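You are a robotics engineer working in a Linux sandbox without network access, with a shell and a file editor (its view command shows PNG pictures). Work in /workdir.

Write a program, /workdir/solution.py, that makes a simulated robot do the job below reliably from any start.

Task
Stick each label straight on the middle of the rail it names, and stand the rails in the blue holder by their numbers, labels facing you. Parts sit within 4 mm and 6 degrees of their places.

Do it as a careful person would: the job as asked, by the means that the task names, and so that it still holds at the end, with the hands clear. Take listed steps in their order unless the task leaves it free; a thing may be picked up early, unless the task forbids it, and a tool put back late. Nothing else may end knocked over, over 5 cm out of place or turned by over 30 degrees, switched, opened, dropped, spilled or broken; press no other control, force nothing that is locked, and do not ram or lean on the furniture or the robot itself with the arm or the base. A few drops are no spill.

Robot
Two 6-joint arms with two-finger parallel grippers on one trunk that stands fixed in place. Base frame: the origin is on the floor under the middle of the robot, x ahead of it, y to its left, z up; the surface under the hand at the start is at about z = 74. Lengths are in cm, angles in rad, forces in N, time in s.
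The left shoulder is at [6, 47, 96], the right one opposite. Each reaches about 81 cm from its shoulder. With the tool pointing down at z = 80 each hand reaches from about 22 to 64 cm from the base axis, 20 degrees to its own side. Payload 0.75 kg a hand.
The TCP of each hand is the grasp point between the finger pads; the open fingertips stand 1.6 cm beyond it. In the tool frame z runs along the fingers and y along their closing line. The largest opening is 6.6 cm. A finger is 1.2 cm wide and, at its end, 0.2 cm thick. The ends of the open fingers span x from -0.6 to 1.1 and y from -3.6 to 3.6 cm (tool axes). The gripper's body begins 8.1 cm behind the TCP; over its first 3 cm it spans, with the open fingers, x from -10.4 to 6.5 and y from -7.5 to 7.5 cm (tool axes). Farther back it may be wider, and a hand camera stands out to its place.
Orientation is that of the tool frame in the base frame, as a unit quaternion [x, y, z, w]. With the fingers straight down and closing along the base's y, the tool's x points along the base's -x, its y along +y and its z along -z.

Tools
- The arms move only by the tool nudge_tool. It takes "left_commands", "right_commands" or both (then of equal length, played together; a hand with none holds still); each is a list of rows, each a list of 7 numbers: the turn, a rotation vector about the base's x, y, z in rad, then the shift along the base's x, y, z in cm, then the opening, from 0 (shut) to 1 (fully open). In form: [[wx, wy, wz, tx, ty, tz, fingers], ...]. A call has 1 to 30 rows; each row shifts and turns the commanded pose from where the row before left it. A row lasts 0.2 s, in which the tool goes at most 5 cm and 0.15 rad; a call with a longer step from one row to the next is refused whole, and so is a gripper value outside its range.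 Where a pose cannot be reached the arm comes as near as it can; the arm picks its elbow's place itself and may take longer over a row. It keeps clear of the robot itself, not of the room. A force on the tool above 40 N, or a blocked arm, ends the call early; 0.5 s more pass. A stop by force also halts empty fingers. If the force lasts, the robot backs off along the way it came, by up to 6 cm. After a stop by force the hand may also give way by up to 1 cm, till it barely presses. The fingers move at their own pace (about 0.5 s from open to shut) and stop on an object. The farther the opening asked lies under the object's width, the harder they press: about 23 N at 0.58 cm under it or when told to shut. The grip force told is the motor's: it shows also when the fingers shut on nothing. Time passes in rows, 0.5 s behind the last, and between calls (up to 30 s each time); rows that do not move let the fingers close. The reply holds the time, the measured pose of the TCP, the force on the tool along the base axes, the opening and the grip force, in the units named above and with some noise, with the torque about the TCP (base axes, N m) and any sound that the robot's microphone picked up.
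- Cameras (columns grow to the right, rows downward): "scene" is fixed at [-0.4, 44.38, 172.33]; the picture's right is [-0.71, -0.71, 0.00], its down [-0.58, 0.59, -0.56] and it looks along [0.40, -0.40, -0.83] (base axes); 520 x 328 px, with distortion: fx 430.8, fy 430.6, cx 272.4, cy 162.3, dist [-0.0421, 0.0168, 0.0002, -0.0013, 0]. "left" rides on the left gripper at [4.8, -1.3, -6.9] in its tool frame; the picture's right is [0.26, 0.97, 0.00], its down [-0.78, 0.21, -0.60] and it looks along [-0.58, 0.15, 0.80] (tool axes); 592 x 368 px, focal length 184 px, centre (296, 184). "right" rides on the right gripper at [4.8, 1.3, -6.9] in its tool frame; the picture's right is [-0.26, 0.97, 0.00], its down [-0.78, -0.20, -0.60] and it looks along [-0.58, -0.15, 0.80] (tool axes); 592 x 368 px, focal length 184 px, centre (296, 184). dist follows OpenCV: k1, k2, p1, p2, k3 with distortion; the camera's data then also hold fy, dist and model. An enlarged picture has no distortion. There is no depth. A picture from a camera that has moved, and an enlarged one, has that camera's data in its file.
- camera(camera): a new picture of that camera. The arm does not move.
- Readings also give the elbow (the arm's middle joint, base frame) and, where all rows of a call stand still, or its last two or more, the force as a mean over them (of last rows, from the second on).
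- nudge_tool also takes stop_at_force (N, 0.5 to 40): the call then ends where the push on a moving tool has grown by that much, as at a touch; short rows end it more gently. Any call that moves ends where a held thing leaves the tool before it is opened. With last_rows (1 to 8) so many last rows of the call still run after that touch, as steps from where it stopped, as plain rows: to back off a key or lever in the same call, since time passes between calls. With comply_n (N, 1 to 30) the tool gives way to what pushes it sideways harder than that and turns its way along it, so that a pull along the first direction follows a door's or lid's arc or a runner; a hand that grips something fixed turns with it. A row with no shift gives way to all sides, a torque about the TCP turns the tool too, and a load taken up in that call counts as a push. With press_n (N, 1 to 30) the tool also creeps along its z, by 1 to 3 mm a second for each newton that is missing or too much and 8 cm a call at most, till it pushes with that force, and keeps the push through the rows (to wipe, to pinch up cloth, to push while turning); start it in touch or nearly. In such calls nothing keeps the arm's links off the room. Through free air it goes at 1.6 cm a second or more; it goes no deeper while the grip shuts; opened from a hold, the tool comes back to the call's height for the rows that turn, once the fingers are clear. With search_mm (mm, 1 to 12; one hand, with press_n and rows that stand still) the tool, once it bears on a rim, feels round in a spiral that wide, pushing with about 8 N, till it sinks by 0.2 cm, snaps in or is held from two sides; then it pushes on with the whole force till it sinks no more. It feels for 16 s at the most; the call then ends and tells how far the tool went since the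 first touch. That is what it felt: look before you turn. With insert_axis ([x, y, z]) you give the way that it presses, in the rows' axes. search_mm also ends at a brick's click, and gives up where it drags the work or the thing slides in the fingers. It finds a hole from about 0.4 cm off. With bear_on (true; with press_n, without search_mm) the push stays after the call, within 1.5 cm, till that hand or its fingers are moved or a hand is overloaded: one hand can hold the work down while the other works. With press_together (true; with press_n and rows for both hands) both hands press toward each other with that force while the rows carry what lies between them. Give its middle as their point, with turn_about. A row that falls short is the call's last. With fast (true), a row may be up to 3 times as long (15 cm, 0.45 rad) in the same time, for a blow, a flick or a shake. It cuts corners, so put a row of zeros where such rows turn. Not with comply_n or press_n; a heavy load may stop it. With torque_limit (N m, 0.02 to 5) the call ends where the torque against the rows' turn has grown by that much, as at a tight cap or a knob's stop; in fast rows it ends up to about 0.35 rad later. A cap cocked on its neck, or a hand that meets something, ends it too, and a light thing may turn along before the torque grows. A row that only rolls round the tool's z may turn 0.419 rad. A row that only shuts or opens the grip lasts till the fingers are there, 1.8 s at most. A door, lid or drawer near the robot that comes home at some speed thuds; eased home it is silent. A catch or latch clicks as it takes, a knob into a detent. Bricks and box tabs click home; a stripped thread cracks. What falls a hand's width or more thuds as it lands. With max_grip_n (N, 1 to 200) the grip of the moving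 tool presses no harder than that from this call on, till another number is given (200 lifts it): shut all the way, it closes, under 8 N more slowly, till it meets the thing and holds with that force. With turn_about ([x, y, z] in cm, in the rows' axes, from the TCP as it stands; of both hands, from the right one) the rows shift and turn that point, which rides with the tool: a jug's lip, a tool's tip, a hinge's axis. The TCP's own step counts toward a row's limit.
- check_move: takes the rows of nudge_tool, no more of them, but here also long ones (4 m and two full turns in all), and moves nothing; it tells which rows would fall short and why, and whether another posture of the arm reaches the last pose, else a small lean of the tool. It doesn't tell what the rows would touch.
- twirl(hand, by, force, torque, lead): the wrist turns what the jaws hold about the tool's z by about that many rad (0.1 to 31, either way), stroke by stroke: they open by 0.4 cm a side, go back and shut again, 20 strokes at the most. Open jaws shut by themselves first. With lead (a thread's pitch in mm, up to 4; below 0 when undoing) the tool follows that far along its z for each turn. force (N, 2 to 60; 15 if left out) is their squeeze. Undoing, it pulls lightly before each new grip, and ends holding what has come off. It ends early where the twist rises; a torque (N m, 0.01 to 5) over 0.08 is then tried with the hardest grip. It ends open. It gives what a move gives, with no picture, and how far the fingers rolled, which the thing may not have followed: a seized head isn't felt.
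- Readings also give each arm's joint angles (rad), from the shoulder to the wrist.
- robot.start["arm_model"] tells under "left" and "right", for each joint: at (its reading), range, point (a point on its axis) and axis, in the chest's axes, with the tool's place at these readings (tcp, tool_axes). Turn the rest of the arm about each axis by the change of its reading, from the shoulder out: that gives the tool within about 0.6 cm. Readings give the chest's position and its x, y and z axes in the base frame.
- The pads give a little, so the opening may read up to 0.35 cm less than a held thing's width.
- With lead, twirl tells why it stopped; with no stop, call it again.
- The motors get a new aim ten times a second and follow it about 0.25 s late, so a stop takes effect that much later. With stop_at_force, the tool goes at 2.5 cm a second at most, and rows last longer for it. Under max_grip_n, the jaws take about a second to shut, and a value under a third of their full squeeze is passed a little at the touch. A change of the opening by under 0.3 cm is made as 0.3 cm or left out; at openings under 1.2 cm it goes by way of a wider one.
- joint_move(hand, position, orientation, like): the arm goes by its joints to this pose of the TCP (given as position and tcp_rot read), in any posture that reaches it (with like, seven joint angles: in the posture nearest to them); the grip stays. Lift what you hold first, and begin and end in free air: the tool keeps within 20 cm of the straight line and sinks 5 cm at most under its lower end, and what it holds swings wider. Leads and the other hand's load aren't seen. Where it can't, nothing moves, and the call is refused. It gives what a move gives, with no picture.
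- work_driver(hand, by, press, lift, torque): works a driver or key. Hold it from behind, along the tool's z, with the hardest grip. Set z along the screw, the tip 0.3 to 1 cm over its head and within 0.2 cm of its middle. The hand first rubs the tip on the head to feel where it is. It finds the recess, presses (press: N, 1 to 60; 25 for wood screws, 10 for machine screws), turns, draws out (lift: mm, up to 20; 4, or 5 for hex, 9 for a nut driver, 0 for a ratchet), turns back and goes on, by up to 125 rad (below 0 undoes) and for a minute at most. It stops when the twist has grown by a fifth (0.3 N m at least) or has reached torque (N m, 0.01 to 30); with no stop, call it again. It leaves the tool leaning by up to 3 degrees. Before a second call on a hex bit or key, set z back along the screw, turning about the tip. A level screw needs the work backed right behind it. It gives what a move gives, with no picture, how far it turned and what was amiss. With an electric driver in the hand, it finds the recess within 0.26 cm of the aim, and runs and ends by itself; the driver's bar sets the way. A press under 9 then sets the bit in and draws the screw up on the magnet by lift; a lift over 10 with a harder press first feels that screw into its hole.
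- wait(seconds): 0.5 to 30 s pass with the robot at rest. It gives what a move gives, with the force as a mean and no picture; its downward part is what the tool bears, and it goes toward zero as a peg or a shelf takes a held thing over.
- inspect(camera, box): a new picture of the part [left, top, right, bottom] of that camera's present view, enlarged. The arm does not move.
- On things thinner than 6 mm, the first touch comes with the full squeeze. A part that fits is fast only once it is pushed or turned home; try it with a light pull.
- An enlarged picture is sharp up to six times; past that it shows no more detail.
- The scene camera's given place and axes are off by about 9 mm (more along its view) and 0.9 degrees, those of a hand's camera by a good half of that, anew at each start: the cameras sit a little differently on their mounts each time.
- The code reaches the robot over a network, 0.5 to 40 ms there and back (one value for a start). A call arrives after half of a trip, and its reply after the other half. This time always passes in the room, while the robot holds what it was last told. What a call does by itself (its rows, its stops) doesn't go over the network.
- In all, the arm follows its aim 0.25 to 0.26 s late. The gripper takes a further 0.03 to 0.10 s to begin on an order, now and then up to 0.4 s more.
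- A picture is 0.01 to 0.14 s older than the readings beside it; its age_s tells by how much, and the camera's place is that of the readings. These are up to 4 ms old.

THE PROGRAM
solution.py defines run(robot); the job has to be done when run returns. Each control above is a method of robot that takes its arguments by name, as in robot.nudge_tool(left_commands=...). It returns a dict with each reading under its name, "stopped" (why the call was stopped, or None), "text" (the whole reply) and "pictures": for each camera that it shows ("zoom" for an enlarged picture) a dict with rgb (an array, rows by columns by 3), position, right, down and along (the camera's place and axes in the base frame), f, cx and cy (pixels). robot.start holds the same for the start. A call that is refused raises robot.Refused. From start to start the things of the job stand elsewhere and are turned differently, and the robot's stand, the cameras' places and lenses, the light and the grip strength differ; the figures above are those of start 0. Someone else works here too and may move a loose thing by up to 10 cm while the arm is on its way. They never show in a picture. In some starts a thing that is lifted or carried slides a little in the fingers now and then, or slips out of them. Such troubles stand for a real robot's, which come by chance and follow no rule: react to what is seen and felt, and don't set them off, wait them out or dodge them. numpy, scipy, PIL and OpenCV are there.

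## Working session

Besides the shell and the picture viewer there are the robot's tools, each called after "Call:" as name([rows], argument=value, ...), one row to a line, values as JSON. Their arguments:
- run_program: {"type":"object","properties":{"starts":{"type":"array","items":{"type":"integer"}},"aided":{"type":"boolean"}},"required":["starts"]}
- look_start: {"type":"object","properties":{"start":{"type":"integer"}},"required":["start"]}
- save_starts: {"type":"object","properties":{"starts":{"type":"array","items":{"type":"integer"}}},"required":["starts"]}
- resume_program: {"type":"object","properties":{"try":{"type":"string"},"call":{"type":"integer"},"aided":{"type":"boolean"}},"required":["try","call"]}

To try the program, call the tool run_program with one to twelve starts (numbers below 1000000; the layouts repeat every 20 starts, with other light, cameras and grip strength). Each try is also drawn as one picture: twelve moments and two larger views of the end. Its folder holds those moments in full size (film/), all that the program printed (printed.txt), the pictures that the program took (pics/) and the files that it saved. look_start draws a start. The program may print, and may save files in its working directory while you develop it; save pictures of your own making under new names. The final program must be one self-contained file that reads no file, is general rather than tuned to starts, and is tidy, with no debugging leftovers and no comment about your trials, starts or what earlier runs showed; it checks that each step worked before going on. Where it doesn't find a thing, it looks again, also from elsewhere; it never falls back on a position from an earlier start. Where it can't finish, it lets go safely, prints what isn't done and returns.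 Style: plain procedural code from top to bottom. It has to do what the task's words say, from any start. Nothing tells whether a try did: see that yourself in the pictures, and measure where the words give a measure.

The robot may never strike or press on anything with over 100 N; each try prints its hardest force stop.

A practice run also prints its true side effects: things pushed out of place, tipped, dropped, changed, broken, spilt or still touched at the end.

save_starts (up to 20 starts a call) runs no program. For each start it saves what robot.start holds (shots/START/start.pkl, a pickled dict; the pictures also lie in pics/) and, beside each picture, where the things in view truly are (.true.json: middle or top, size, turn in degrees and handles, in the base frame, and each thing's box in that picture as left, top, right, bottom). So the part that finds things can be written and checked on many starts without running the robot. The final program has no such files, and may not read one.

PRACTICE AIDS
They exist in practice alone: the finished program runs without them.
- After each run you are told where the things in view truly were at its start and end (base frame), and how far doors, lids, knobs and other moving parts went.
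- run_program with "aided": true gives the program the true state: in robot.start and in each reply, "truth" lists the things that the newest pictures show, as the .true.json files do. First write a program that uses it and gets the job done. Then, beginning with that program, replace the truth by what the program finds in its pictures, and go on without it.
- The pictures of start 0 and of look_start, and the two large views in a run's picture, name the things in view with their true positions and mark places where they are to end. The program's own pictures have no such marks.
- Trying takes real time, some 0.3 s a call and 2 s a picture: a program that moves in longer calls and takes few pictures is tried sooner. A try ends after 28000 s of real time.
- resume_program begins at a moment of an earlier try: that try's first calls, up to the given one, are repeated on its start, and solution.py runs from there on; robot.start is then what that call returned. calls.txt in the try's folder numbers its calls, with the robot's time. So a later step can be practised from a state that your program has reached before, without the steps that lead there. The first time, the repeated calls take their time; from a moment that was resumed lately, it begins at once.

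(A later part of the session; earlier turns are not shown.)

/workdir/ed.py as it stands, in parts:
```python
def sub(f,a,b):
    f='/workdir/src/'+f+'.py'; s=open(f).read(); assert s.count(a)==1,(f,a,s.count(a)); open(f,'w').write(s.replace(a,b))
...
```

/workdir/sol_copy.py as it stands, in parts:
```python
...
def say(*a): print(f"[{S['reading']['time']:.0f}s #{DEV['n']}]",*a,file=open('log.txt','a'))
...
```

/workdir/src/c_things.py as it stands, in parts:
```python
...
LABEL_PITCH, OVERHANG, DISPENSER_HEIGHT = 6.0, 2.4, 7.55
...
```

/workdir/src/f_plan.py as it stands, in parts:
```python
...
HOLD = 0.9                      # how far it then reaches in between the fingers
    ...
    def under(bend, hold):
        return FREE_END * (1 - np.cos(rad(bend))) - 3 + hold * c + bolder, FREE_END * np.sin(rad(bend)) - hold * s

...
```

```bash
cd /workdir && ls src && wc -l src/*.py && cat src/h_labels.py
```

```text
a_base.py
b_see.py
c_things.py
d_room.py
dev.py
e_survey.py
f_plan.py
g_rails.py
h_labels.py
i_job.py
   331 src/a_base.py
   201 src/b_see.py
   323 src/c_things.py
   144 src/d_room.py
    91 src/dev.py
   206 src/e_survey.py
   258 src/f_plan.py
   194 src/g_rails.py
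   319 src/h_labels.py
   132 src/i_job.py
  2199 total


# ---------------------------------------------------------------- handling the labels

TOLERANCE = (0.4, 0.4, rad(6))      # of a label's place: across, along and in its turn
SLIDING_TILT = rad(7)               # a label that lies flatter than this has begun to stick
HOVERING_TILT = rad(11)
CREEP = 0.12                        # by which pinning draws a laid label back
MOST_PUSHED = 3.6                   # the dispenser is never moved farther than this
TILT_PER_CM = rad(20)               # how its tilt follows the height of the fingertips


def lead_label(T, rows, within=None, step=3.0):
    """Go through rows of a move with a label, which lies or is to lie at T."""
    for row in rows:
        for _ in range(3):
            if slide("right", at_label(T, *row), within=within, step=step, opening=row[0]):
                break
            if "left the tool" not in S["reading"]["stopped"]:      # what became of the label is seen later
                raise Trouble("the fingers met something at the label")
        trace(); rtrace()  # DEV


def label_frame(off):
    """The frame of a label whose upper end is off its goal by x, y and a turn."""
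    return shift(off[0], off[1] + 3) @ about_z(off[2]) @ shift(y=-3)


def errors(T):
    return np.array([T[0, 3], T[1, 3], yaw_of(T[:2, 0])])


def left_on_liner(view, name):
    """Where a label lies on the dispenser, on which it may have slid forward; None if it isn't there."""
    for ahead in (0, 2.5, 5):
        slot = S["on liner"][name] @ shift(y=ahead)
        off = match_print(view, name, place("dispenser") @ slot)
        if off is not None:
            return slot @ label_frame(off)
    return None


def push_dispenser(slot):
    """Move a dispenser that stands too near the arm's foot back a little, pushing low on its front where
    a label is gone; False if that can't be done."""
    planned, way = place("dispenser"), min(2.0, MOST_PUSHED - S["pushed"])
    free = [x for x in (label_slot(k)[0, 3] for k in range(4))
            if all(abs(T[0, 3] - x) > 2 for T in S["on liner"].values())]
    if not free or way < 0.5:
        return False
    x = min(free, key=lambda x: abs(x - slot[0, 3]))
    side = np.sign(slot[0, 3] - x)
    tools = [shift(x + 2.5 * side, -1.8) @ pointing(rad(90 - aside * side), rad(52), rad(roll * side)) @ shift(*-TIP)
             for aside, roll in ((65, -90), (65, 0), (55, 0))]
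    ways = [[shift(z=3) @ G, shift(z=-2.8) @ G, shift(0, 0.9 + way, -2.8) @ G] for G in tools]
    ways = [poses for poses in ways if passable("right", planned @ poses[:2], room(["dispenser"]), 0, 0)]
    if not ways:
        return False
    S["pushed"] += 0.5
    set_grip("right", FULL_GAP)
    travel("right", planned @ ways[0][0], 0.3)
    over, before, pushed = min(ways, key=lambda poses: shortfall("right", planned @ poses))
    say("push", [shortfall("right", planned @ poses) for poses in ways])  # DEV
    travel("right", planned @ over, 0.15)
    check_place("right", "dispenser", planned)
    set_grip("right", 0)
    T = place("dispenser")
    if creep("right", T @ before):
        creep("right", T @ pushed, slack=1.6)
    say("pushing", apply(inv(T) @ tool_pose("right"), TIP).round(2), S["reading"]["right_ft_force"]); look("right")  # DEV
    creep("right", T @ over, 0.7)
    set_grip("right", FULL_GAP)
    set_place("dispenser", T @ shift(y=0.7 * way), (0.7, 0.7, 0.08))
    if not sight(look("right"), "dispenser"):
        search("dispenser", ["right"])
    S["pushed"] += max(norm(difference(T, place("dispenser"))[:2]) - 0.5, 0)
    say("pushed", difference(T, place("dispenser")).round(2))  # DEV
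    return True


def go_to_label(name):
    """Bring the open fingers over the rail's label; returns the moves that take it."""
    arrived = False
    while True:
        (pitch, short), slot = plan_pick(name), S["on liner"][name]
        T = place("dispenser") @ slot
        cramped = (short > 0.3 or pitch > 75) and norm(T[:2, 3] - SHOULDER["right"][:2]) < 28
        if cramped and (arrived or pitch is None) and push_dispenser(slot):
            arrived = False
            continue
        if pitch is None or (arrived and short > 0.8):
            raise DeadEnd(f"can't get at the {name} label")
        way_in, peeling = picking(pitch, 0.1 * min(S["missed"].get(name, 0), 3), name in S["missed"])
        set_grip("right", way_in[0][0])
        travel("right", at_label(T, *way_in[0]))
        if arrived:
            return way_in, peeling
        arrived = True                                  # the robot's check of a move holds only from near by


def pick_label(name):
    """Get a fingertip under the label's free end, pinch it and peel it off the dispenser."""
    slot = S["on liner"].get(name)
    if slot is None or slot[1, 3] > OVERHANG - 0.3:
        raise DeadEnd(f"the {name} label doesn't stand out from the dispenser")
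    take_turn("right")
    way_in, peeling = go_to_label(name)
    say("pick", name, way_in[0][1])  # DEV
    check_place("right", "dispenser", place("dispenser"))
    try:
        lead_label(place("dispenser") @ slot, way_in[1:2], 0.15)
    except Trouble:
        S["held back"].add((name, way_in[0][1]))
        raise
    check_place("right", "dispenser", place("dispenser"))
    T = place("dispenser") @ slot
    lead_label(T, in_steps(way_in[1:3]))
    DEV["trace"] = [name, T]; trace()  # DEV
    lead_label(T, way_in[3:], step=0.4)
    set_grip("right", 0)
    say("pinch", gap("right"), S["reading"]["right_grip_force"], S["reading"]["right_ft_force"])  # DEV
    trace(); say("trace", *DEV.pop("trace")[3:])  # DEV
    if not slide("right", *[at_label(T, *row) for row in peeling], within=None):
        lead_label(T, peeling[1:])
    view = look("right")
    depth_truth(name)  # DEV
    sight(view, "dispenser")
    left = left_on_liner(view, name)
    if left is not None:
        untouched = left[1, 3] - slot[1, 3] < 0.25
        S["on liner"][name], S["missed"][name] = left, untouched * (S["missed"].get(name, 0) + 1)
        raise Trouble(f"the {name} label stayed on the dispenser")
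    del S["on liner"][name]
    S["label in hand"], S["way off liner"] = name, [at_label(T, *row) for row in peeling]


def give_back_label():
    """Leave the held label where it came from."""
    take_turn("right")
    travel("right", S["way off liner"][-1])
    slide("right", *S["way off liner"][::-1], within=None)
    set_grip("right", 3)
    S["label in hand"] = None
    slide("right", UP @ tool_pose("right"), within=None)


def sight_label(name, tilts=(0,)):
    """Measure a rail and the label on it; returns the label's frame on the rail's face and how
    steeply it rises behind its upper end, or None twice."""
    view = look("right")
    bare = dict(view, hidden=view["hidden"].copy())
    cover(bare, bare["hidden"], apply(inv(camera_pose(view)) @ place(name) @ ON_FACE, corners((2.3, 3.5, 0))))
    sight(bare, name)
    off = match_print(view, name, place(name) @ ON_FACE, tilts)
    view["marks"] = bare.get("marks", [])  # DEV
    say("tip", apply(inv(place(name) @ ON_FACE) @ tool_pose("right"), TIP - (0, gap("right") / 2, 0)).round(2), rail_error(name))  # DEV
    return (None, None) if off is None else (label_frame(off), off[3])


def aim_by(name, seen, row):
    """The frame in which a row brings the held label from where it is seen to the rail's middle."""
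    x, y, yaw = errors(inv(place(name) @ ON_FACE @ seen) @ tool_pose("right") @ inv(at_label(np.eye(4), *row)))
    return shift(x, y) @ about_z(yaw)


def present_row(T):
    """The row of a move with a label at T in which the right hand now stands."""
    G = inv(T) @ tool_pose("right")
    opening = S["grip"]["right"] * FULL_GAP
    return opening, np.degrees(np.arctan2(-G[2, 2], G[1, 2])), *apply(G, TIP - (0, opening / 2, 0))[1:]


def lead_on(name, aim, *rows):
    T = place(name) @ ON_FACE @ aim
    lead_label(T, in_steps([present_row(T), *rows]))


def lay_label(name, allowed):
    """Lower the held label step by step.  While only its far edge touches it still slides, and is steered to
    the rail's middle, within the allowed share of the tolerance.  Returns the frame that the moves refer to."""
    aim, lower, sighted = shift(y=0.5), 3.3, False
    for attempt in range(20):
        lead_on(name, aim, laying(lower))
        seen, tilt = sight_label(name, (0.05, 0.25, 0.45, 0.65, 0.85))
        z = present_row(place(name) @ ON_FACE)[3]
        if seen is None or (tilt < SLIDING_TILT and z > 2.7):
            lower = z - 0.3
        else:
            seen, sighted = shift(y=-CREEP) @ seen, True
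            if tilt < SLIDING_TILT:
                break
            aim = aim_by(name, seen, laying(z))
            ready = tilt < HOVERING_TILT + rad(2) and norm(errors(seen) / TOLERANCE) < allowed / 2 + attempt / 80
            lower = z - min((tilt - (rad(3) if ready else HOVERING_TILT)) / TILT_PER_CM, 0.5)
        if z < 1.3:
            break
    if not sighted:
        S["label in hand"] = None
        raise DeadEnd(f"the {name} label is not in the fingers")
    return aim


def sits_true(name, allowed):
    """False if the label is seen to lie farther off than the allowed share of the tolerance."""
    seen, _ = sight_label(name, (0, 0.15))
    DEV["before"] = (place(name), None if seen is None else errors(seen))  # DEV
    return seen is None or max(abs(errors(shift(y=-CREEP) @ seen) / TOLERANCE)) < allowed


def unpin():
    here = tool_pose("left")
    slide("left", shift(z=2) @ here, shift(z=2.5) @ here @ shift(z=-4), within=None)
    park("left")


def pin_label(name):
    """Bear on the laid label with the left hand; False if it doesn't get there in any way."""
    T = place(name) @ ON_FACE
    ways = [*ways_to_pin(name, place(name)), *ways_to_pin(name, place(name) @ shift(y=0.5), 0.3)]
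    set_grip("left", 0)
    for way in ways[::len(ways) // 5 + 1]:
        try:
            travel("left", way[0])
            slide("left", way[1], within=0.2)
        except Trouble as t:
            say("SETBACK pin", t)  # DEV
            continue
        if creep("left", way[2]):
            press("left", bear_on=True)
            say("pin", apply(inv(T) @ tool_pose("left"), TIP).round(2)); both("pinned")  # DEV
            if norm(apply(inv(T) @ tool_pose("left"), TIP) / (2, 2.5, 0.7)) < 1:
                return True
        say("SETBACK pin", len(ways), apply(inv(T) @ tool_pose("left"), TIP).round(2), joints("left"), S["reading"]["text"][-300:])  # DEV
        unpin()
    park("left")
    return False


def release_pinned(name, aim):
    """Draw the right hand off the glue while the left one keeps label and rail from coming along."""
    DEV["rt"] = [name, place(name) @ ON_FACE]; rtrace()  # DEV
    try:
        lead_label(place(name) @ ON_FACE @ aim, DRAWING_OFF, step=0.4)
    finally:
        say("rt", *DEV.pop("rt")[3:]); both("off")  # DEV
        unpin()


def release_alone(name, aim):
    """Let the label's end sink with the finger that it sticks to, and roll the hand till the other finger pins
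    the label.  Then the first one can be drawn off the glue without taking label and rail along."""
    DEV["rt"] = [name, place(name) @ ON_FACE]; rtrace()  # DEV
    rows = pinning(aim)
    set_grip("right", rows[0][0])
    rtrace()  # DEV
    lead_on(name, aim, *rows)
    back = tool_pose("right")[:3, 1] * (rows[-1][0] - FULL_GAP) / 2
    press("right", with_opening("right", [[0, 0, 0, *back, 0]], FULL_GAP))
    rtrace("P"); say("rt", *DEV.pop("rt")[3:])  # DEV
    slide("right", shift(z=3) @ tool_pose("right"), within=None)


def stick_label(name):
    """Lay the held label on the middle of its rail and let go of it."""
    planned = place(name)
    take_turn("right")
    set_grip("right", 0)
    travel("right", at_label(planned @ ON_FACE, *OVER_RAIL[0]))
    check_place("right", name, planned)
    lead_label(place(name) @ ON_FACE, OVER_RAIL[1:2], 0.15)
    check_place("right", name, place(name))
    lead_label(place(name) @ ON_FACE, OVER_RAIL[2:])
    for allowed in (0.55, 0.6, 0.65, 0.7, 0.8, 0.9, np.inf):
        aim = lay_label(name, min(allowed, 1))
        say("aim", errors(aim).round(2))  # DEV
        if sits_true(name, allowed):
            lead_on(name, aim, laid(aim))
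            if sits_true(name, allowed + 0.05):
                break
        say("peel")  # DEV
        lead_on(name, aim, PEELING_UP)
    S["label in hand"], S["on rail"][name] = None, ON_FACE
    if pin_label(name):
        release_pinned(name, aim)
    else:
        say("SETBACK alone")  # DEV
        release_alone(name, aim)
    set_place(name, place(name) @ shift(y=0.5), (1, 1, 0.05))


def press_label(name):
    """Dab the label down all over, and measure where it sits."""
    take_turn("right")
    travel("right", at_label(place(name) @ ON_FACE, FULL_GAP, 90, -FULL_GAP / 2, 5), 1.0)
    set_grip("right", FULL_GAP)
    if not sight(look("right"), name):
        S["lost"].add(name)
        raise Trouble(f"the {name} rail is not where it was")
    seen, _ = sight_label(name)  # DEV
    say("RELEASE", name, difference(DEV["before"][0], place(name))[:2].round(1), DEV["before"][1] is not None and DEV["before"][1].round(2), seen is not None and errors(seen).round(2), label_height(name))  # DEV
    T = place(name) @ ON_FACE
    lead_label(T, [(1.2, 90, -0.6, 2)])
    for opening, x in ((1.2, 0), (2.8, 0), (4.8, 1.1), (4.8, -1.1)):
        lead_label(T @ shift(x), [(opening, 90, -opening / 2, z) for z in (1.2, 0.7, 0.3)])
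        press("right")
        say("at", apply(inv(T) @ tool_pose("right"), TIP).round(2))  # DEV
        slide("right", shift(z=1.6) @ tool_pose("right"), within=None)
        say("up", apply(inv(T) @ tool_pose("right"), TIP).round(2))  # DEV
    S["pressed"].add(name)
    for pitch, z in ((90, 4), (75, 5), (60, 4)):
        lead_label(T, [(FULL_GAP, pitch, -FULL_GAP / 2, z)])
        seen, _ = sight_label(name)
        if seen is not None:
            S["on rail"][name] = ON_FACE @ seen
            say("LABEL", name, errors(seen).round(2))  # DEV
            if (abs(errors(seen)) < TOLERANCE).all():
                S["true"].add(name)
                break
    label_truth(name)  # DEV
```

```bash
cd /workdir && cat src/f_plan.py && cat ed.py && cat fin.sh mk.sh
```

```text
# ---------------------------------------------------------------- planning

UP = shift(z=5)
ENOUGH = 0.5        # the least clearance of a planned move that the cameras guide
TIPPING = range(0, 91, 10)      # degrees by which a rail is raised
CLEAR_OF_TABLE = 7              # at this one it hangs free, still leaning back so that it can't fall on its label

FREE_END = 2.0                  # the part of a label that is bent up to pinch it
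HOLD = 0.9                      # how far it then reaches in between the fingers

# Moves with a label.  Each row: opening, pitch in degrees, and the y and z of the fingertip on its glue side.
OVER_RAIL = [(0, 60, -4, 9), (0, 50, 0.3, 5.4), (0, 50, 0.1, 4)]
PEELING_UP = (0, 50, -0.7, 3.4)
DRAWING_OFF = [(0.8, 50, -2.4, 0.8), (1.25, 50, -2.9, 0.5), (2.0, 50, -4.2, 0.6), (2.0, 50, -6.2, 1.5)]


def laying(z):
    """The row that keeps the held label's far edge at its place while the fingertips sink to z."""
    return 0, 50, 0.022 * z ** 3 - 2.1, z


def laid(aim):
    """The row in which all but the held end of a label lies flat.  One that has to be aimed farther forward is
    held deeper, and so has to come lower."""
    return laying(np.clip(1.35 - aim[1, 3], 0.7, 1.15))


def pinning(aim):
    """The rows in which one finger leaves a laid label and the other comes down on it.  The first is drawn back
    less from a label that is held deep, which would come along."""
    less = np.clip(2 * aim[1, 3] - 0.7, 0, 0.6)
    return [(1.25, 50, -2.75, 0.2), (2.8, 85, less - 4.0, 0.3), (4.4, 98, less - 4.3, 0.7)]


def at_label(T, opening, pitch, y, z):
    """The tool at a label whose frame is T, with the fingers closing across the paper."""
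    return T @ shift(0, y, z) @ pointing(np.pi / 2, rad(pitch), np.pi / 2) @ shift(*((0, opening / 2, 0) - TIP))


def in_steps(rows):
    """The move from the first row through the others, in steps so small that the arm keeps to it."""
    steps = []
    for a, b in zip(rows, rows[1:]):
        count = int(max(np.abs(np.subtract(b, a)) / (0.41, 6.1, 0.31, 0.31))) + 1
        steps += [(0.4 * round(opening / 0.4), *rest) for opening, *rest in np.linspace(a, b, count + 1)[1:]]
    return steps


def picking(pitch, bolder=0, loose=False):
    """The way down behind a label's free end, under it and up till the end leans on the pad; the way in which
    the other finger closes in while that one stays, so that the label can't spring away; and the way off the
    liner.  The finger follows the end's arc: pushed lengthwise, the label would come loose."""
    c, s, wide = np.cos(rad(pitch)), np.sin(rad(pitch)), max(0.08 * (pitch - 35), 2.0)
    deep = min(0.56 / (c / s + 0.2), wide * c - 0.13)
    most, hold = (min(pitch - 25, 42), 0.95) if loose else (min(pitch - 20, 48), 0.7)

    def under(bend, hold):
        return FREE_END * (1 - np.cos(rad(bend))) - 3 + hold * c + bolder, FREE_END * np.sin(rad(bend)) - hold * s

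    way_in = [(-3.5, 4.5), (-3.5, 0.5 - deep), (max(deep * c / s - 3.2, -2.92) + bolder, -deep)]
    way_in += [under(bend, hold) for bend in np.linspace(20, most - 2, 2 + (most > 40))]
    closing = [(opening, pitch, *under(most - 6 / 2 ** k, HOLD))            # the arm is slow to turn back
               for k, opening in enumerate(np.arange(wide - 0.4, 0.7, -0.4))]
    way_out = [(-1.1, 2.4), (-0.5, 3.5), (0.3, 5), (0, 9)]
    return [(wide, pitch, *point) for point in way_in] + closing, [(0, pitch, *point) for point in way_out]


def plan_pick(name):
    """The best pitch for taking the rail's label, and by how much the arm falls short there."""
    T, obstacles, short = place("dispenser") @ S["on liner"][name], room(), {}
    for least, pitch in product((0.1, -0.7, -1.5), (55, 60, 65, 50, 70, 75, 80)):
        way_in, peeling = ([at_label(T, *row) for row in part] for part in picking(pitch))
        if (pitch not in short and passable("right", way_in, obstacles, picking(pitch)[0][0][0], least)
                and passable("right", peeling, obstacles, 0, least)):
            short[pitch] = shortfall("right", shift(x=-0.3) @ way_in) + 0.2 * ((name, pitch) in S["held back"])
            if short[pitch] == 0:
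                break
    say("short", short)  # DEV
    return min(short.items(), key=lambda item: item[1], default=(None, np.inf))


def can_label(name, T):
    poses = [at_label(T @ ON_FACE, *row) for row in (OVER_RAIL[1], laying(1.3), (0, 50, -3.5, 1), (0, 100, -2.6, 1.2))]
    return passable("right", poses, room([name]), 2.0, ENOUGH, step=4)


PINS = [shift(y=0.7) @ pointing(rad(aside - 90), rad(pitch), rad(roll)) @ shift(*-TIP)
        for pitch, aside, roll in product((45, 38, 50), (0, 25, -25, 50, -50), (90, -90))]


def ways_to_pin(name, T, least=1.0):
    """The ways in which the left fingertips come down on the label of a rail at T, facing the right hand."""
    obstacles = room([name])
    for G in T @ ON_FACE @ PINS:
        way = [shift(z=2.5) @ G @ shift(z=-4), shift(z=1.5) @ G, shift(z=0.5) @ G]
        if reach("left", G) is not None and passable("left", way, obstacles, 0, least, step=5):
            yield way


def can_pin(name, T):
    poses = [at_label(T @ ON_FACE, *row) for row in DRAWING_OFF[-2:]]
    return passable("right", poses, room([name]), 2.0, 0) and any(ways_to_pin(name, T))


def grasp_pose(along, pitch):
    """The tool in a rail's frame, across its width and leaning toward its lower end."""
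    return shift(0, along, 0.45 * abs(np.cos(rad(pitch))) - 0.55) @ pointing(-np.pi / 2, rad(pitch)) @ shift(*-TIP)


def tipped(name, T, twist, trail, angle, fallen=False):
    """A rail that is tipped up from T over its lower end, while it turns by twist and is lifted; or where it
    would come to lie if it fell from there.  With trail, that end trails along the table toward the hand."""
    hinge = shift(0, -RAIL_LENGTH[name] / 2, -RAIL_THICKNESS / 2)
    foot = (T @ hinge @ shift(y=trail * RAIL_LENGTH[name] * (1 - np.cos(rad(angle))))
            @ about_z(twist * (angle / 90) ** (1 + trail)))
    if fallen:
        return foot @ inv(hinge)
    return shift(z=0.25 * min(angle / 20, 1) + max(angle - 50, 0) / 10) @ foot @ about_x(rad(angle)) @ inv(hinge)


def raising(name, T, twist, trail):
    return [tipped(name, T, twist, trail, angle) for angle in TIPPING]


def space_round(name, T, obstacles):
    """The room that a rail lying at T has beside and above it, and to the table's rim."""
    balls = np.vstack([rail_balls(name, T), rail_balls(name, UP @ T)])
    return min(room_around(balls, obstacles).min(), on_map("to rim", balls).min() - 1)


def over_pocket(name, height):
    """An upright rail with its lower end this high over the holder's top."""
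    return shift(z=HOLDER_HEIGHT - POCKET_FLOOR + height) @ standing(name)


def way_to_holder(name, upright):
    """From upright on the table to over the pocket, coming in from the front."""
    over = over_pocket(name, 2.0)
    return [shift(z=over[2, 3] - upright[2, 3]) @ upright, over @ shift(z=4), over]


def end_grasps(name):
    """The hands and grasps with which the rail can be put in its pocket."""
    found, obstacles = [], room([name])
    for hand, pitch in product(("right", "left"), (65, 55, 75, 85)):
        G = grasp_pose(RAIL_LENGTH[name] / 2 - 2.6, pitch)
        seated = standing(name) @ G
        if passable(hand, [over_pocket(name, 2.0) @ G, seated, seated @ shift(z=-4)], obstacles, 6.2, 0.1):
            found.append((hand, G))
    return found


def plan_standing(name, T, grasps, space):
    """Hand, grasp, twist and trail that take a rail lying at T to its pocket; None if there are none.
    As it leaves the table it leans over a place with so much space round it."""
    obstacles, total = room([name]), wrap(value("holder")[2] - yaw_of(T[:2, 0]))
    for hand, G in grasps:
        if not passable(hand, [UP @ T @ G, T @ G], obstacles, FULL_GAP, ENOUGH):
            continue
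        load = rail_balls(name, inv(G))
        for trail, twist in product((0, 0.5, 1), (total, total / 2, 0)):
            if space_round(name, tipped(name, T, twist, trail, TIPPING[CLEAR_OF_TABLE], fallen=True), obstacles) < space:
                continue
            poses = raising(name, T, twist, trail)
            if passable(hand, [R @ G for R in poses + way_to_holder(name, poses[-1])], obstacles, RAIL_WIDTH, 0.4, load, 4):
                return hand, G, twist, trail
    return None


CARRY_GRASPS = [about_z(half_turn) @ grasp_pose(along, pitch)
                for along, pitch in sorted(product((0, 2.5, -2.5, 4, -4), (90, 75, 105, 60, 120)),
                                           key=lambda g: g[0] ** 2 + abs(g[1] - 90) / 3) for half_turn in (0, np.pi)]


def lifting(name, T, hand, G, obstacles, least):
    """Poses in which a hand lifts a rail from T, drawing it out first if need be; None if it can't."""
    if not passable(hand, [UP @ T @ G, T @ G], obstacles, FULL_GAP, least, step=5):
        return None
    least = min(0.2, room_around(rail_balls(name, T), obstacles).min() - 0.15)
    for out in (0, 2.5, -2.5, 5, -5, 10, -10):
        poses = [UP @ T] if out == 0 else [T @ shift(z=0.6), T @ shift(0, out, 0.6), UP @ T @ shift(y=out)]
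        if passable(hand, [R @ G for R in [T] + poses], obstacles, RAIL_WIDTH, least, rail_balls(name, inv(G))):
            return poses
    return None


def empty_hands():
    return ("left",) if S["label in hand"] else HANDS


def ways_to_lift(name, T):
    """All the hands and grasps that lift a rail from T, the roomy ones first."""
    obstacles, found = room([name]), {}
    for least, k, hand in product((0.85, 0.2), range(len(CARRY_GRASPS)), empty_hands()):
        if (hand, k) not in found and (poses := lifting(name, T, hand, CARRY_GRASPS[k], obstacles, least)):
            found[hand, k] = poses
    return [(hand, CARRY_GRASPS[k], poses) for (hand, k), poses in found.items()]


def free_places(name):
    """Places on the table not tried yet with room round the rail, the roomy ones before the holder first."""
    obstacles, found, handy = room([name]), [], place("holder") @ shift(y=-15)
    for x, y, yaw in product(range(22, 60, 2), range(-54, 40, 3), rad(range(0, 180, 15))):
        T = shift(x, y, value("table")[0] + RAIL_THICKNESS / 2) @ about_z(yaw)
        space = space_round(name, T, obstacles)
        if space > 1.2 and (name, x, y) not in S["tried"]:
            found.append((norm(T[:2, 3] - handy[:2, 3]) / 7 - min(space, 3.5), T))
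    return [T @ about_z(half_turn) for _, T in sorted(found, key=lambda f: f[0]) for half_turn in (0, np.pi)]


def directions(name, T):
    """The frames that a rail at T may be given: a bare rail has no top end yet."""
    return [T] if name in S["on rail"] else [T, T @ about_z(np.pi)]


def plan_carry(name, suits):
    """Hand, grasp, lift and goal of the next carry that brings a rail to a place that suits; None if there is none."""
    obstacles, places, goals = room([name]), free_places(name), []
    ways = ways_to_lift(name, place(name))
    nudge = shift(0.6, 0.6) @ about_z(0.05)

    def way_to(goal, ways):
        return next(((hand, G, poses, T) for hand, G, poses in ways for T in directions(name, goal)
                     if passable(hand, [UP @ T @ G, T @ G], obstacles, FULL_GAP, 0.85, step=5)), None)

    for T in places if ways else ():
        if all(suits(T @ N) for N in (np.eye(4), nudge, inv(nudge))):
            goals.append(T)
            if plan := way_to(T, ways):
                return plan
            if len(goals) == 25:
                break
    halfway = (plan for T in places if (plan := way_to(T, ways)))
    for plan in islice(halfway, 0, 600 if goals else 0, 7):
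        onward = ways_to_lift(name, plan[3])
        if any(way_to(goal, onward) for goal in goals):
            return plan
    return None


def plan_shove(name):
    """Hand, tool pose and shift, both in the rail's frame, of a push with shut fingers after which a rail
    that lies in a tight spot can be lifted in more ways; None if there is none."""
    T, obstacles, everything = place(name), room([name]), room()
    wanted = len(ways_to_lift(name, T)) + 3
    for length, direction in product((2.5, 5, 8), np.array([(1, 0, 0), (-1, 0, 0), (0, 1, 0), (0, -1, 0)])):
        way = shift(*length * direction)
        if space_round(name, T @ way, obstacles) < 0 or len(ways_to_lift(name, T @ way)) < wanted:
            continue
        for (apart, least), pitch, heading, roll, hand in product(((1.4, 0.5), (0.8, 0.1)), (90, 70, 55, 42),
                                                                  range(0, 360, 30), range(0, 360, 90), empty_hands()):
            G = shift(*-direction * (shape(name)[0][1] + apart)) @ pointing(*rad((heading, pitch, roll))) @ shift(*-TIP)
            if (passable(hand, [UP @ T @ G, T @ G], everything, 0, least)
                    and passable(hand, [T @ G, T @ way @ G, UP @ T @ way @ G], obstacles, 0, least)):
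                return hand, G, way
    return None
def sub(f,a,b):
    f='/workdir/src/'+f+'.py'; s=open(f).read(); assert s.count(a)==1,(f,a,s.count(a)); open(f,'w').write(s.replace(a,b))
def cut(f,a,b,new):
    f='/workdir/src/'+f+'.py'; s=open(f).read(); i=s.index(a); j=s.index(b,i) if b else len(s); open(f,'w').write(s[:i]+new+s[j:])
cd /workdir; cat src/[a-z]_*.py | grep -v '# DEV$' > solution.py; python3 -m py_compile solution.py; python3 -m pyflakes solution.py 2>&1 | head; grep -n 'DEV\|say(\|show(' solution.py; wc -l solution.py
cd /workdir; cat src/[a-z]_*.py src/dev.py exp.py > solution.py; python3 -m py_compile solution.py
```

```bash
cd /workdir && cat > e2.py <<'EOF'
from ed import *
sub('f_plan',"under(most - 6 / 2 ** k, HOLD))            # the arm","under(most - 3 / 2 ** k, HOLD))            # the arm")
sub('h_labels',"slot[1, 3] > OVERHANG - 0.3","slot[1, 3] > OVERHANG - 0.05")
sub('h_labels',"""        except Trouble as t:
            say("SETBACK pin", t)  # DEV
""","""        except Trouble:
            say("SETBACK pin")  # DEV
""")
EOF
python3 e2.py && cat src/a_base.py src/i_job.py
```

```text
"""Label the four rails and stand them in the blue holder.

Lengths are in cm and poses are 4 x 4 matrices in the base frame.  The arms' readings are off by
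some degrees, so one Kalman filter learns each arm's joint offsets and camera mount together with
the places of the things, from the edges that the hand cameras see.
"""
import re
from itertools import cycle, islice, permutations, product

import cv2
import numpy as np

S = {}          # the robot, its last readings and all that has been learnt so far
HANDS = ("left", "right")


class Trouble(Exception):
    """A step did not work."""


class DeadEnd(Trouble):
    """A step can't be taken as things stand."""


# ---------------------------------------------------------------- geometry

inv = np.linalg.inv
norm = np.linalg.norm
rad = np.radians


def unit(v):
    return np.array(v, float) / norm(v)


def wrap(angle):
    return (angle + np.pi) % (2 * np.pi) - np.pi


def turn(vector):
    return cv2.Rodrigues(np.array(vector, float))[0]


def turn_vector(R):
    v = np.array([R[2, 1] - R[1, 2], R[0, 2] - R[2, 0], R[1, 0] - R[0, 1]]) / 2
    sine, cosine = norm(v), (np.trace(R) - 1) / 2
    if cosine < -0.99:
        return cv2.Rodrigues(R)[0].ravel()
    return v * (np.arctan2(sine, cosine) / sine if sine > 1e-9 else 1)


def frame(R=np.eye(3), p=(0, 0, 0)):
    T = np.eye(4)
    T[:3, :3], T[:3, 3] = R, p
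    return T


def shift(x=0, y=0, z=0):
    return frame(p=(x, y, z))


def about_x(a):
    c, s = np.cos(a), np.sin(a)
    return np.array([[1, 0, 0, 0], [0, c, -s, 0], [0, s, c, 0], [0, 0, 0, 1.0]])


def about_y(a):
    c, s = np.cos(a), np.sin(a)
    return np.array([[c, 0, s, 0], [0, 1, 0, 0], [-s, 0, c, 0], [0, 0, 0, 1.0]])


def about_z(a):
    c, s = np.cos(a), np.sin(a)
    return np.array([[c, -s, 0, 0], [s, c, 0, 0], [0, 0, 1, 0], [0, 0, 0, 1.0]])


def apply(T, points):
    return np.asarray(points, float) @ T[:3, :3].T + T[:3, 3]


def small_move(d):
    return frame(turn(d[3:]), d[:3])


def difference(A, B):
    """The shift and turn, in the axes of A, that lead from A to B."""
    D = inv(A) @ B
    return np.r_[D[:3, 3], turn_vector(D[:3, :3])]


def between(A, B, share):
    return A @ small_move(difference(A, B) * share)


def pointing(heading, pitch, roll=0):
    """Fingers along a heading, pitched below the level; at roll 0 the camera is underneath."""
    return about_z(heading) @ about_y(np.pi / 2 + pitch) @ about_z(roll)


def yaw_of(v):
    return np.arctan2(v[1], v[0])


# ---------------------------------------------------------------- the arms

SHOULDER = {"left": np.array([6.0, 47.0, 96.0]), "right": np.array([6.0, -47.0, 96.0])}
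UPPER_ARM, ELBOW_BEND, FOREARM, HAND = 30.585, 0.19595, 30.0, 19.97
JOINT_RANGE = np.array([[-3.05, -1.81, 0.04, -3.05, -1.83, -3.05], [3.05, 1.22, 3.1, 3.05, 2.19, 3.05]])
FRICTION_LAG = np.array([0.0025, 0.012, 0.0065, 0.004, 0.005, 0.003])
FULL_GAP = 6.6
TIP = np.array([0.36, 0.0, 1.5])       # middle of the shut fingertips in the tool frame


def forward(hand, q):
    a, b = q[1] + ELBOW_BEND, q[1] + q[2]
    wrist = shift(UPPER_ARM * np.sin(a) + FOREARM * np.sin(b), 0, UPPER_ARM * np.cos(a) + FOREARM * np.cos(b))
    return (shift(*SHOULDER[hand]) @ about_z(q[0]) @ wrist @ about_y(b) @ about_z(q[3])
            @ about_y(q[4]) @ about_z(q[5]) @ shift(z=HAND))


def inverse(hand, T):
    """Joint angles with the elbow up and the wrist bent down; None where the arm is too short.
    It is never quite stretched, or the elbow might snap through."""
    wrist = T[:3, 3] - HAND * T[:3, 2] - SHOULDER[hand]
    if not 2 < norm(wrist) < UPPER_ARM + FOREARM + 1:
        return None
    waist, lean, d = yaw_of(wrist), np.arccos(unit(wrist)[2]), min(norm(wrist), UPPER_ARM + FOREARM - 1.1)
    a = lean - np.arccos((UPPER_ARM ** 2 + d * d - FOREARM ** 2) / (2 * UPPER_ARM * d))
    b = lean + np.arccos((FOREARM ** 2 + d * d - UPPER_ARM ** 2) / (2 * FOREARM * d))
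    M = (about_z(waist) @ about_y(b)).T[:3, :3] @ T[:3, :3]
    return np.array([waist, a - ELBOW_BEND, b - a + ELBOW_BEND, np.arctan2(M[1, 2], M[0, 2]),
                     np.arccos(np.clip(M[2, 2], -1, 1)), np.arctan2(M[2, 1], -M[2, 0])])


def joints(hand):
    q = np.array(S["reading"][hand + "_joint angles"])[[0, 1, 3, 4, 5, 6]]
    return q * [-1, 1, 1, -1, 1, -1] if hand == "left" else q


def gap(hand):
    return S["reading"][hand + "_finger_gap"]


def joint_errors(hand, q, x=None):
    """True minus read joint angles: fixed offsets, and a sag that grows with the reach."""
    e = value(hand, x)
    a, b = np.sin(q[1] + ELBOW_BEND), np.sin(q[1] + q[2])
    return e[:6] + [0, e[6] * (a + b - 1.2), e[7] * (b - 0.9), 0, 0, 0]


def tool_pose(hand):
    q = joints(hand)
    return forward(hand, q + joint_errors(hand, q))


def joints_for(hand, T):
    """What the joints have to read for the tool to be truly at T; None if out of reach."""
    q = inverse(hand, T)
    if q is None:
        return None
    q = q - joint_errors(hand, q)
    return q if (q > JOINT_RANGE[0]).all() and (q < JOINT_RANGE[1]).all() else None


# ---------------------------------------------------------------- the filter

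def add_unknown(name, mean, spread):
    """Enter an unknown in the filter, or forget what was known of it."""
    if name not in S["index"]:
        n = len(S["x"])
        S["index"][name] = slice(n, n + len(mean))
        S["x"], S["P"] = np.pad(S["x"], (0, len(mean))), np.pad(S["P"], (0, len(mean)))
    i = S["index"][name]
    S["x"][i] = mean
    S["P"][i, :] = S["P"][:, i] = 0
    S["P"][i, i] = np.diag(np.square(spread))


def value(name, x=None):
    return (S["x"] if x is None else x)[S["index"][name]]


def sensitivity(pose_of, names, x):
    """The pose that the state x stands for, and how it changes with the named unknowns."""
    T, H = pose_of(x), np.zeros((6, len(x)))
    for name in names:
        for k in range(S["index"][name].start, S["index"][name].stop):
            nudged = x.copy()
            nudged[k] += 1e-4
            H[:, k] = difference(T, pose_of(nudged)) / 1e-4
    return T, H


def learn(pose_of, names, seen, noise):
    """An iterated Kalman update from a seen pose; one too far from the expected is left out."""
    x = S["x"]
    for _ in range(3):
        expected, H = sensitivity(pose_of, names, x)
        residual = difference(expected, seen) + H @ (x - S["x"])
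        weight = inv(H @ S["P"] @ H.T + noise)
        gain = S["P"] @ H.T @ weight
        x = S["x"] + gain @ residual
    if not residual @ weight @ residual < 45:
        return False
    P = S["P"] - gain @ H @ S["P"]
    S["x"], S["P"] = x, (P + P.T) / 2
    return True


# ---------------------------------------------------------------- moving

def play(hand, rows, **options):
    for k in range(0, len(rows), 30):
        part = [[float(v) for v in row] for row in rows[k:k + 30]]
        S["reading"] = S["robot"].nudge_tool(**{hand + "_commands": part}, **options)
        if S["reading"]["stopped"]:
            stop_note(hand)  # DEV
            return False
    return True


def rows_through(hand, path):
    poses = [forward(hand, q) for q in path]
    return np.array([np.r_[turn_vector(B[:3, :3] @ A[:3, :3].T), B[:3, 3] - A[:3, 3], S["grip"][hand]]
                     for A, B in zip(poses, poses[1:])])


def shortfall(hand, poses):
    """By how much the robot would fall short of the poses in order to keep clear of itself."""
    path = [joints_for(hand, T) for T in poses]
    if any(q is None for q in path):
        return np.inf
    rows = rows_through(hand, [*np.linspace(joints(hand), path[0], 9), *path[1:]])
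    text = S["robot"].check_move(**{hand + "_commands": rows.tolist()})["text"]
    return max((float(cm) for row, cm in re.findall(r"row (\d+): [^;]*; short by ([\d.]+)", text) if int(row) >= 8),
               default=0)


def rows_along(hand, path, step=4.5):
    """Rows that follow a path of joint angles."""
    rows = []
    for q0, q1 in zip(path, path[1:]):
        for n in range(1, 200):
            part = rows_through(hand, np.linspace(q0, q1, n + 1))
            if (norm(part[:, :3], axis=1).max() < 0.14 and norm(part[:, 3:6], axis=1).max() < step
                    and np.abs(q1 - q0).max() / n < 0.2):
                break
        rows += list(part)
    return rows


def with_opening(hand, rows, opening):
    """The same move, with the fingers going to a new opening on the way."""
    change = opening / FULL_GAP - S["grip"][hand]
    stages = max(1, int(abs(change) * FULL_GAP / 0.4))
    parts = -(-stages // len(rows))
    rows = np.repeat(np.array(rows) / parts, parts, axis=0)
    rows[:, 6] = S["grip"][hand] + change * np.ceil(np.arange(1, len(rows) + 1) * stages / len(rows)) / stages
    rows[:, 6], S["grip"][hand] = np.clip(rows[:, 6], 0, 1), opening / FULL_GAP
    return rows


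def follow(hand, path, step=4.5, opening=None):
    """Lead the joints along a path; each one's command runs ahead by what friction holds back.
    What they fall short beyond that is made up for in the next move."""
    commands, last = [joints(hand) + S["lead"][hand]], joints(hand)
    for q in path:
        moves = np.abs(q - last) > 0.0016
        lead = 0.85 * FRICTION_LAG * np.sign(q - last) * moves
        last = np.where(moves, q, last)
        commands.append(last + lead)
    rows = rows_along(hand, commands, step)
    done = play(hand, rows if opening is None else with_opening(hand, rows, opening))
    S["lead"][hand] = np.clip(commands[-1] - joints(hand), -FRICTION_LAG, FRICTION_LAG) if done else np.zeros(6)
    return done


def settle(hand, q, within=0.1, tries=8):
    """Each move ends a little off by chance: try again till the tool is near enough."""
    for k in range(tries):
        d = difference(forward(hand, joints(hand)), forward(hand, q))
        if norm(d[:3]) < within * (1 + k / tries) and norm(d[3:]) < 0.01 + within / 15:
            break
        if k > 1 and norm(d[:3]) > within + 1:
            raise Trouble(f"the {hand} arm is held back")
        follow(hand, [q])


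def line(hand, poses, step=3.0):
    """Joint path on which the tool goes straight from pose to pose; None if it can't."""
    path = []
    for A, B in zip(poses, poses[1:]):
        d = difference(A, B)
        n = int(max(norm(d[:3]) / step, norm(d[3:]) / 0.12)) + 1
        path += [joints_for(hand, between(A, B, k / n)) for k in range(1, n + 1)]
    if any(q is None for q in path) or (len(path) > 1 and np.abs(np.diff(path, axis=0)).max() > 1):
        return None
    return path


def slide(hand, *poses, step=3.0, within=0.1, **options):
    """Go in straight lines through the poses, and settle on the last unless within is None."""
    path = line(hand, [tool_pose(hand), *poses], step)
    if path is None:
        raise Trouble(f"the {hand} arm can't reach")
    done = follow(hand, path, **options)
    if done and within:
        settle(hand, path[-1], within)
    return done


def creep(hand, goal, step=0.35, slack=0.8):
    """Go straight to a pose in small steps, which the arm keeps to best; False if the tool is held back."""
    start = tool_pose(hand)
    count = int(norm(difference(start, goal)[:3]) / step) + 1
    for k in range(1, count + 1):
        T = between(start, goal, k / count)
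        if not slide(hand, T, within=None) or norm(difference(tool_pose(hand), T)[:3]) > slack:
            return False
    return True


def press(hand, rows=(), **options):
    """Bear down, and keep that up through the rows."""
    play(hand, [[0] * 6 + [S["grip"][hand]]] * 6 + list(rows), press_n=4, insert_axis=[0, 0, -1], **options)
    show("dab", hand)  # DEV


def set_grip(hand, opening):
    S["grip"][hand] = opening / FULL_GAP
    play(hand, [[0] * 6 + [S["grip"][hand]]])


# ---------------------------------------------------------------- the job

def make_room(name):
    """Take another rail out of the middle, where both hands reach; False if there is none to take."""
    for other in RAIL_LENGTH:
        if other != name and S["where"].get(other) == "table" and other not in S["lost"] and abs(value(other)[1]) < 15:
            if plan := plan_carry(other, lambda T: T[1, 3] > 20):
                say("carry", other, plan[0], plan[3][:2, 3].round(0), "aside")  # DEV
                carry(other, *plan)
                return True
    return False


def advance(name):
    """Take the next step with a rail: bring it to a place that suits, label it, or stand it."""
    if S["where"].get(name) in HANDS:
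        return put_back(S["where"][name], name)
    for thing in (name, "holder"):
        if thing not in S["where"] or thing in S["lost"]:
            search(thing, ["right", "left"])
            return S["lost"].discard(thing)
    grasps = end_grasps(name)

    def stands_freely(T):
        return plan_standing(name, T, grasps, 0.3)

    def stands(T):
        return plan_standing(name, T, grasps, -np.inf)

    def labels(T):
        return can_label(name, T)

    def pins(T):
        return can_pin(name, T) and labels(T)

    def suits_all(T):
        return pins(T) and stands_freely(T)

    if name in S["pressed"]:
        needs = [stands_freely, stands]
    else:
        needs = [labels] if name in S["on rail"] else [suits_all, pins, labels]
    for suits in needs:
        if suits is labels and name not in S["on rail"] and make_room(name):
            return
        T = next((T for T in directions(name, place(name)) if not leans(name) and suits(T)), None)
        if T is None:
            if plan := plan_carry(name, suits):
                say("carry", name, plan[0], plan[3][:2, 3].round(0))  # DEV
                return carry(name, *plan)
        elif name in S["pressed"]:
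            say("raise", name, suits(T)[0], np.round(suits(T)[2:], 1))  # DEV
            return stand(name, *suits(T))
        elif name in S["on rail"]:
            return press_label(name)
        else:
            value(name)[2] = yaw_of(T[:2, 0])
            if S["label in hand"] != name:
                pick_label(name)
            stick_label(name)
            return press_label(name)
    if plan := plan_shove(name):
        say("shove", name, plan[0], plan[2][:2, 3])  # DEV
        return shove(name, *plan)
    raise DeadEnd(f"no way to handle the {name} rail where it lies")


def recover():
    """After a setback: note a rail that has left the working hand, and get that hand up and free."""
    hand = S["working"]
    for name in held_by(hand):
        set_grip(hand, 0)
        if grips(hand, name):
            return
    empty = not (hand == "right" and S["label in hand"])
    if empty and gap(hand) > 1:
        set_grip(hand, min(gap(hand) + 1, FULL_GAP))
    path = line(hand, [tool_pose(hand), shift(z=3) @ tool_pose(hand)])
    if path:
        follow(hand, path)
    if empty:
        set_grip(hand, FULL_GAP)


def work():
    """Do the rails one by one, the short ones first, so that no finger works beside a taller one."""
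    setbacks = dict.fromkeys(RAIL_LENGTH, 0)
    for _ in range(100):
        todo = [name for name in RAIL_LENGTH if S["where"].get(name) != "holder" or name in S["lost"]]
        todo = held_by(S["working"]) or [name for name in todo if S["label in hand"] in (name, None)]
        name = min(todo, key=lambda n: setbacks[n] // 6, default=None)
        if name is None or setbacks[name] >= 24:
            return
        try:
            advance(name)
        except (Trouble, S["robot"].Refused) as trouble:
            if DEV.get("m", 0) > 10: return  # DEV
            say("SETBACK", trouble); mishap(name)  # DEV
            setbacks[name] += 6 if isinstance(trouble, DeadEnd) else 1
            recover()


def finish():
    """Set down what a hand may still hold, and take both hands out of the way."""
    for hand in sorted(HANDS, key=lambda h: h != S["working"]):
        if held_by(hand):
            play(hand, [[0, 0, 0, 0, 0, -1, 0]] * 30, stop_at_force=15)
            set_grip(hand, FULL_GAP)
            grips(hand, held_by(hand)[0])
            recover()
        if hand == "right" and S["label in hand"]:
            give_back_label()
        park(hand)


def run(robot):
    begin(robot)
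    for steps in ((survey, study_labels, work), (finish,)):
        try:
            for step in steps:
                step()
        except (Trouble, robot.Refused) as trouble:
            print("Stopped:", trouble)
    for name in RAIL_LENGTH:
        if name not in S["on rail"]:
            print(f"Not done: the {name} rail has no label.")
        elif name not in S["true"]:
            print(f"Not done: the label was not seen true on the middle of the {name} rail.")
        if S["where"].get(name) != "holder" or name in S["lost"]:
            print(f"Not done: the {name} rail is not in the holder.")
```

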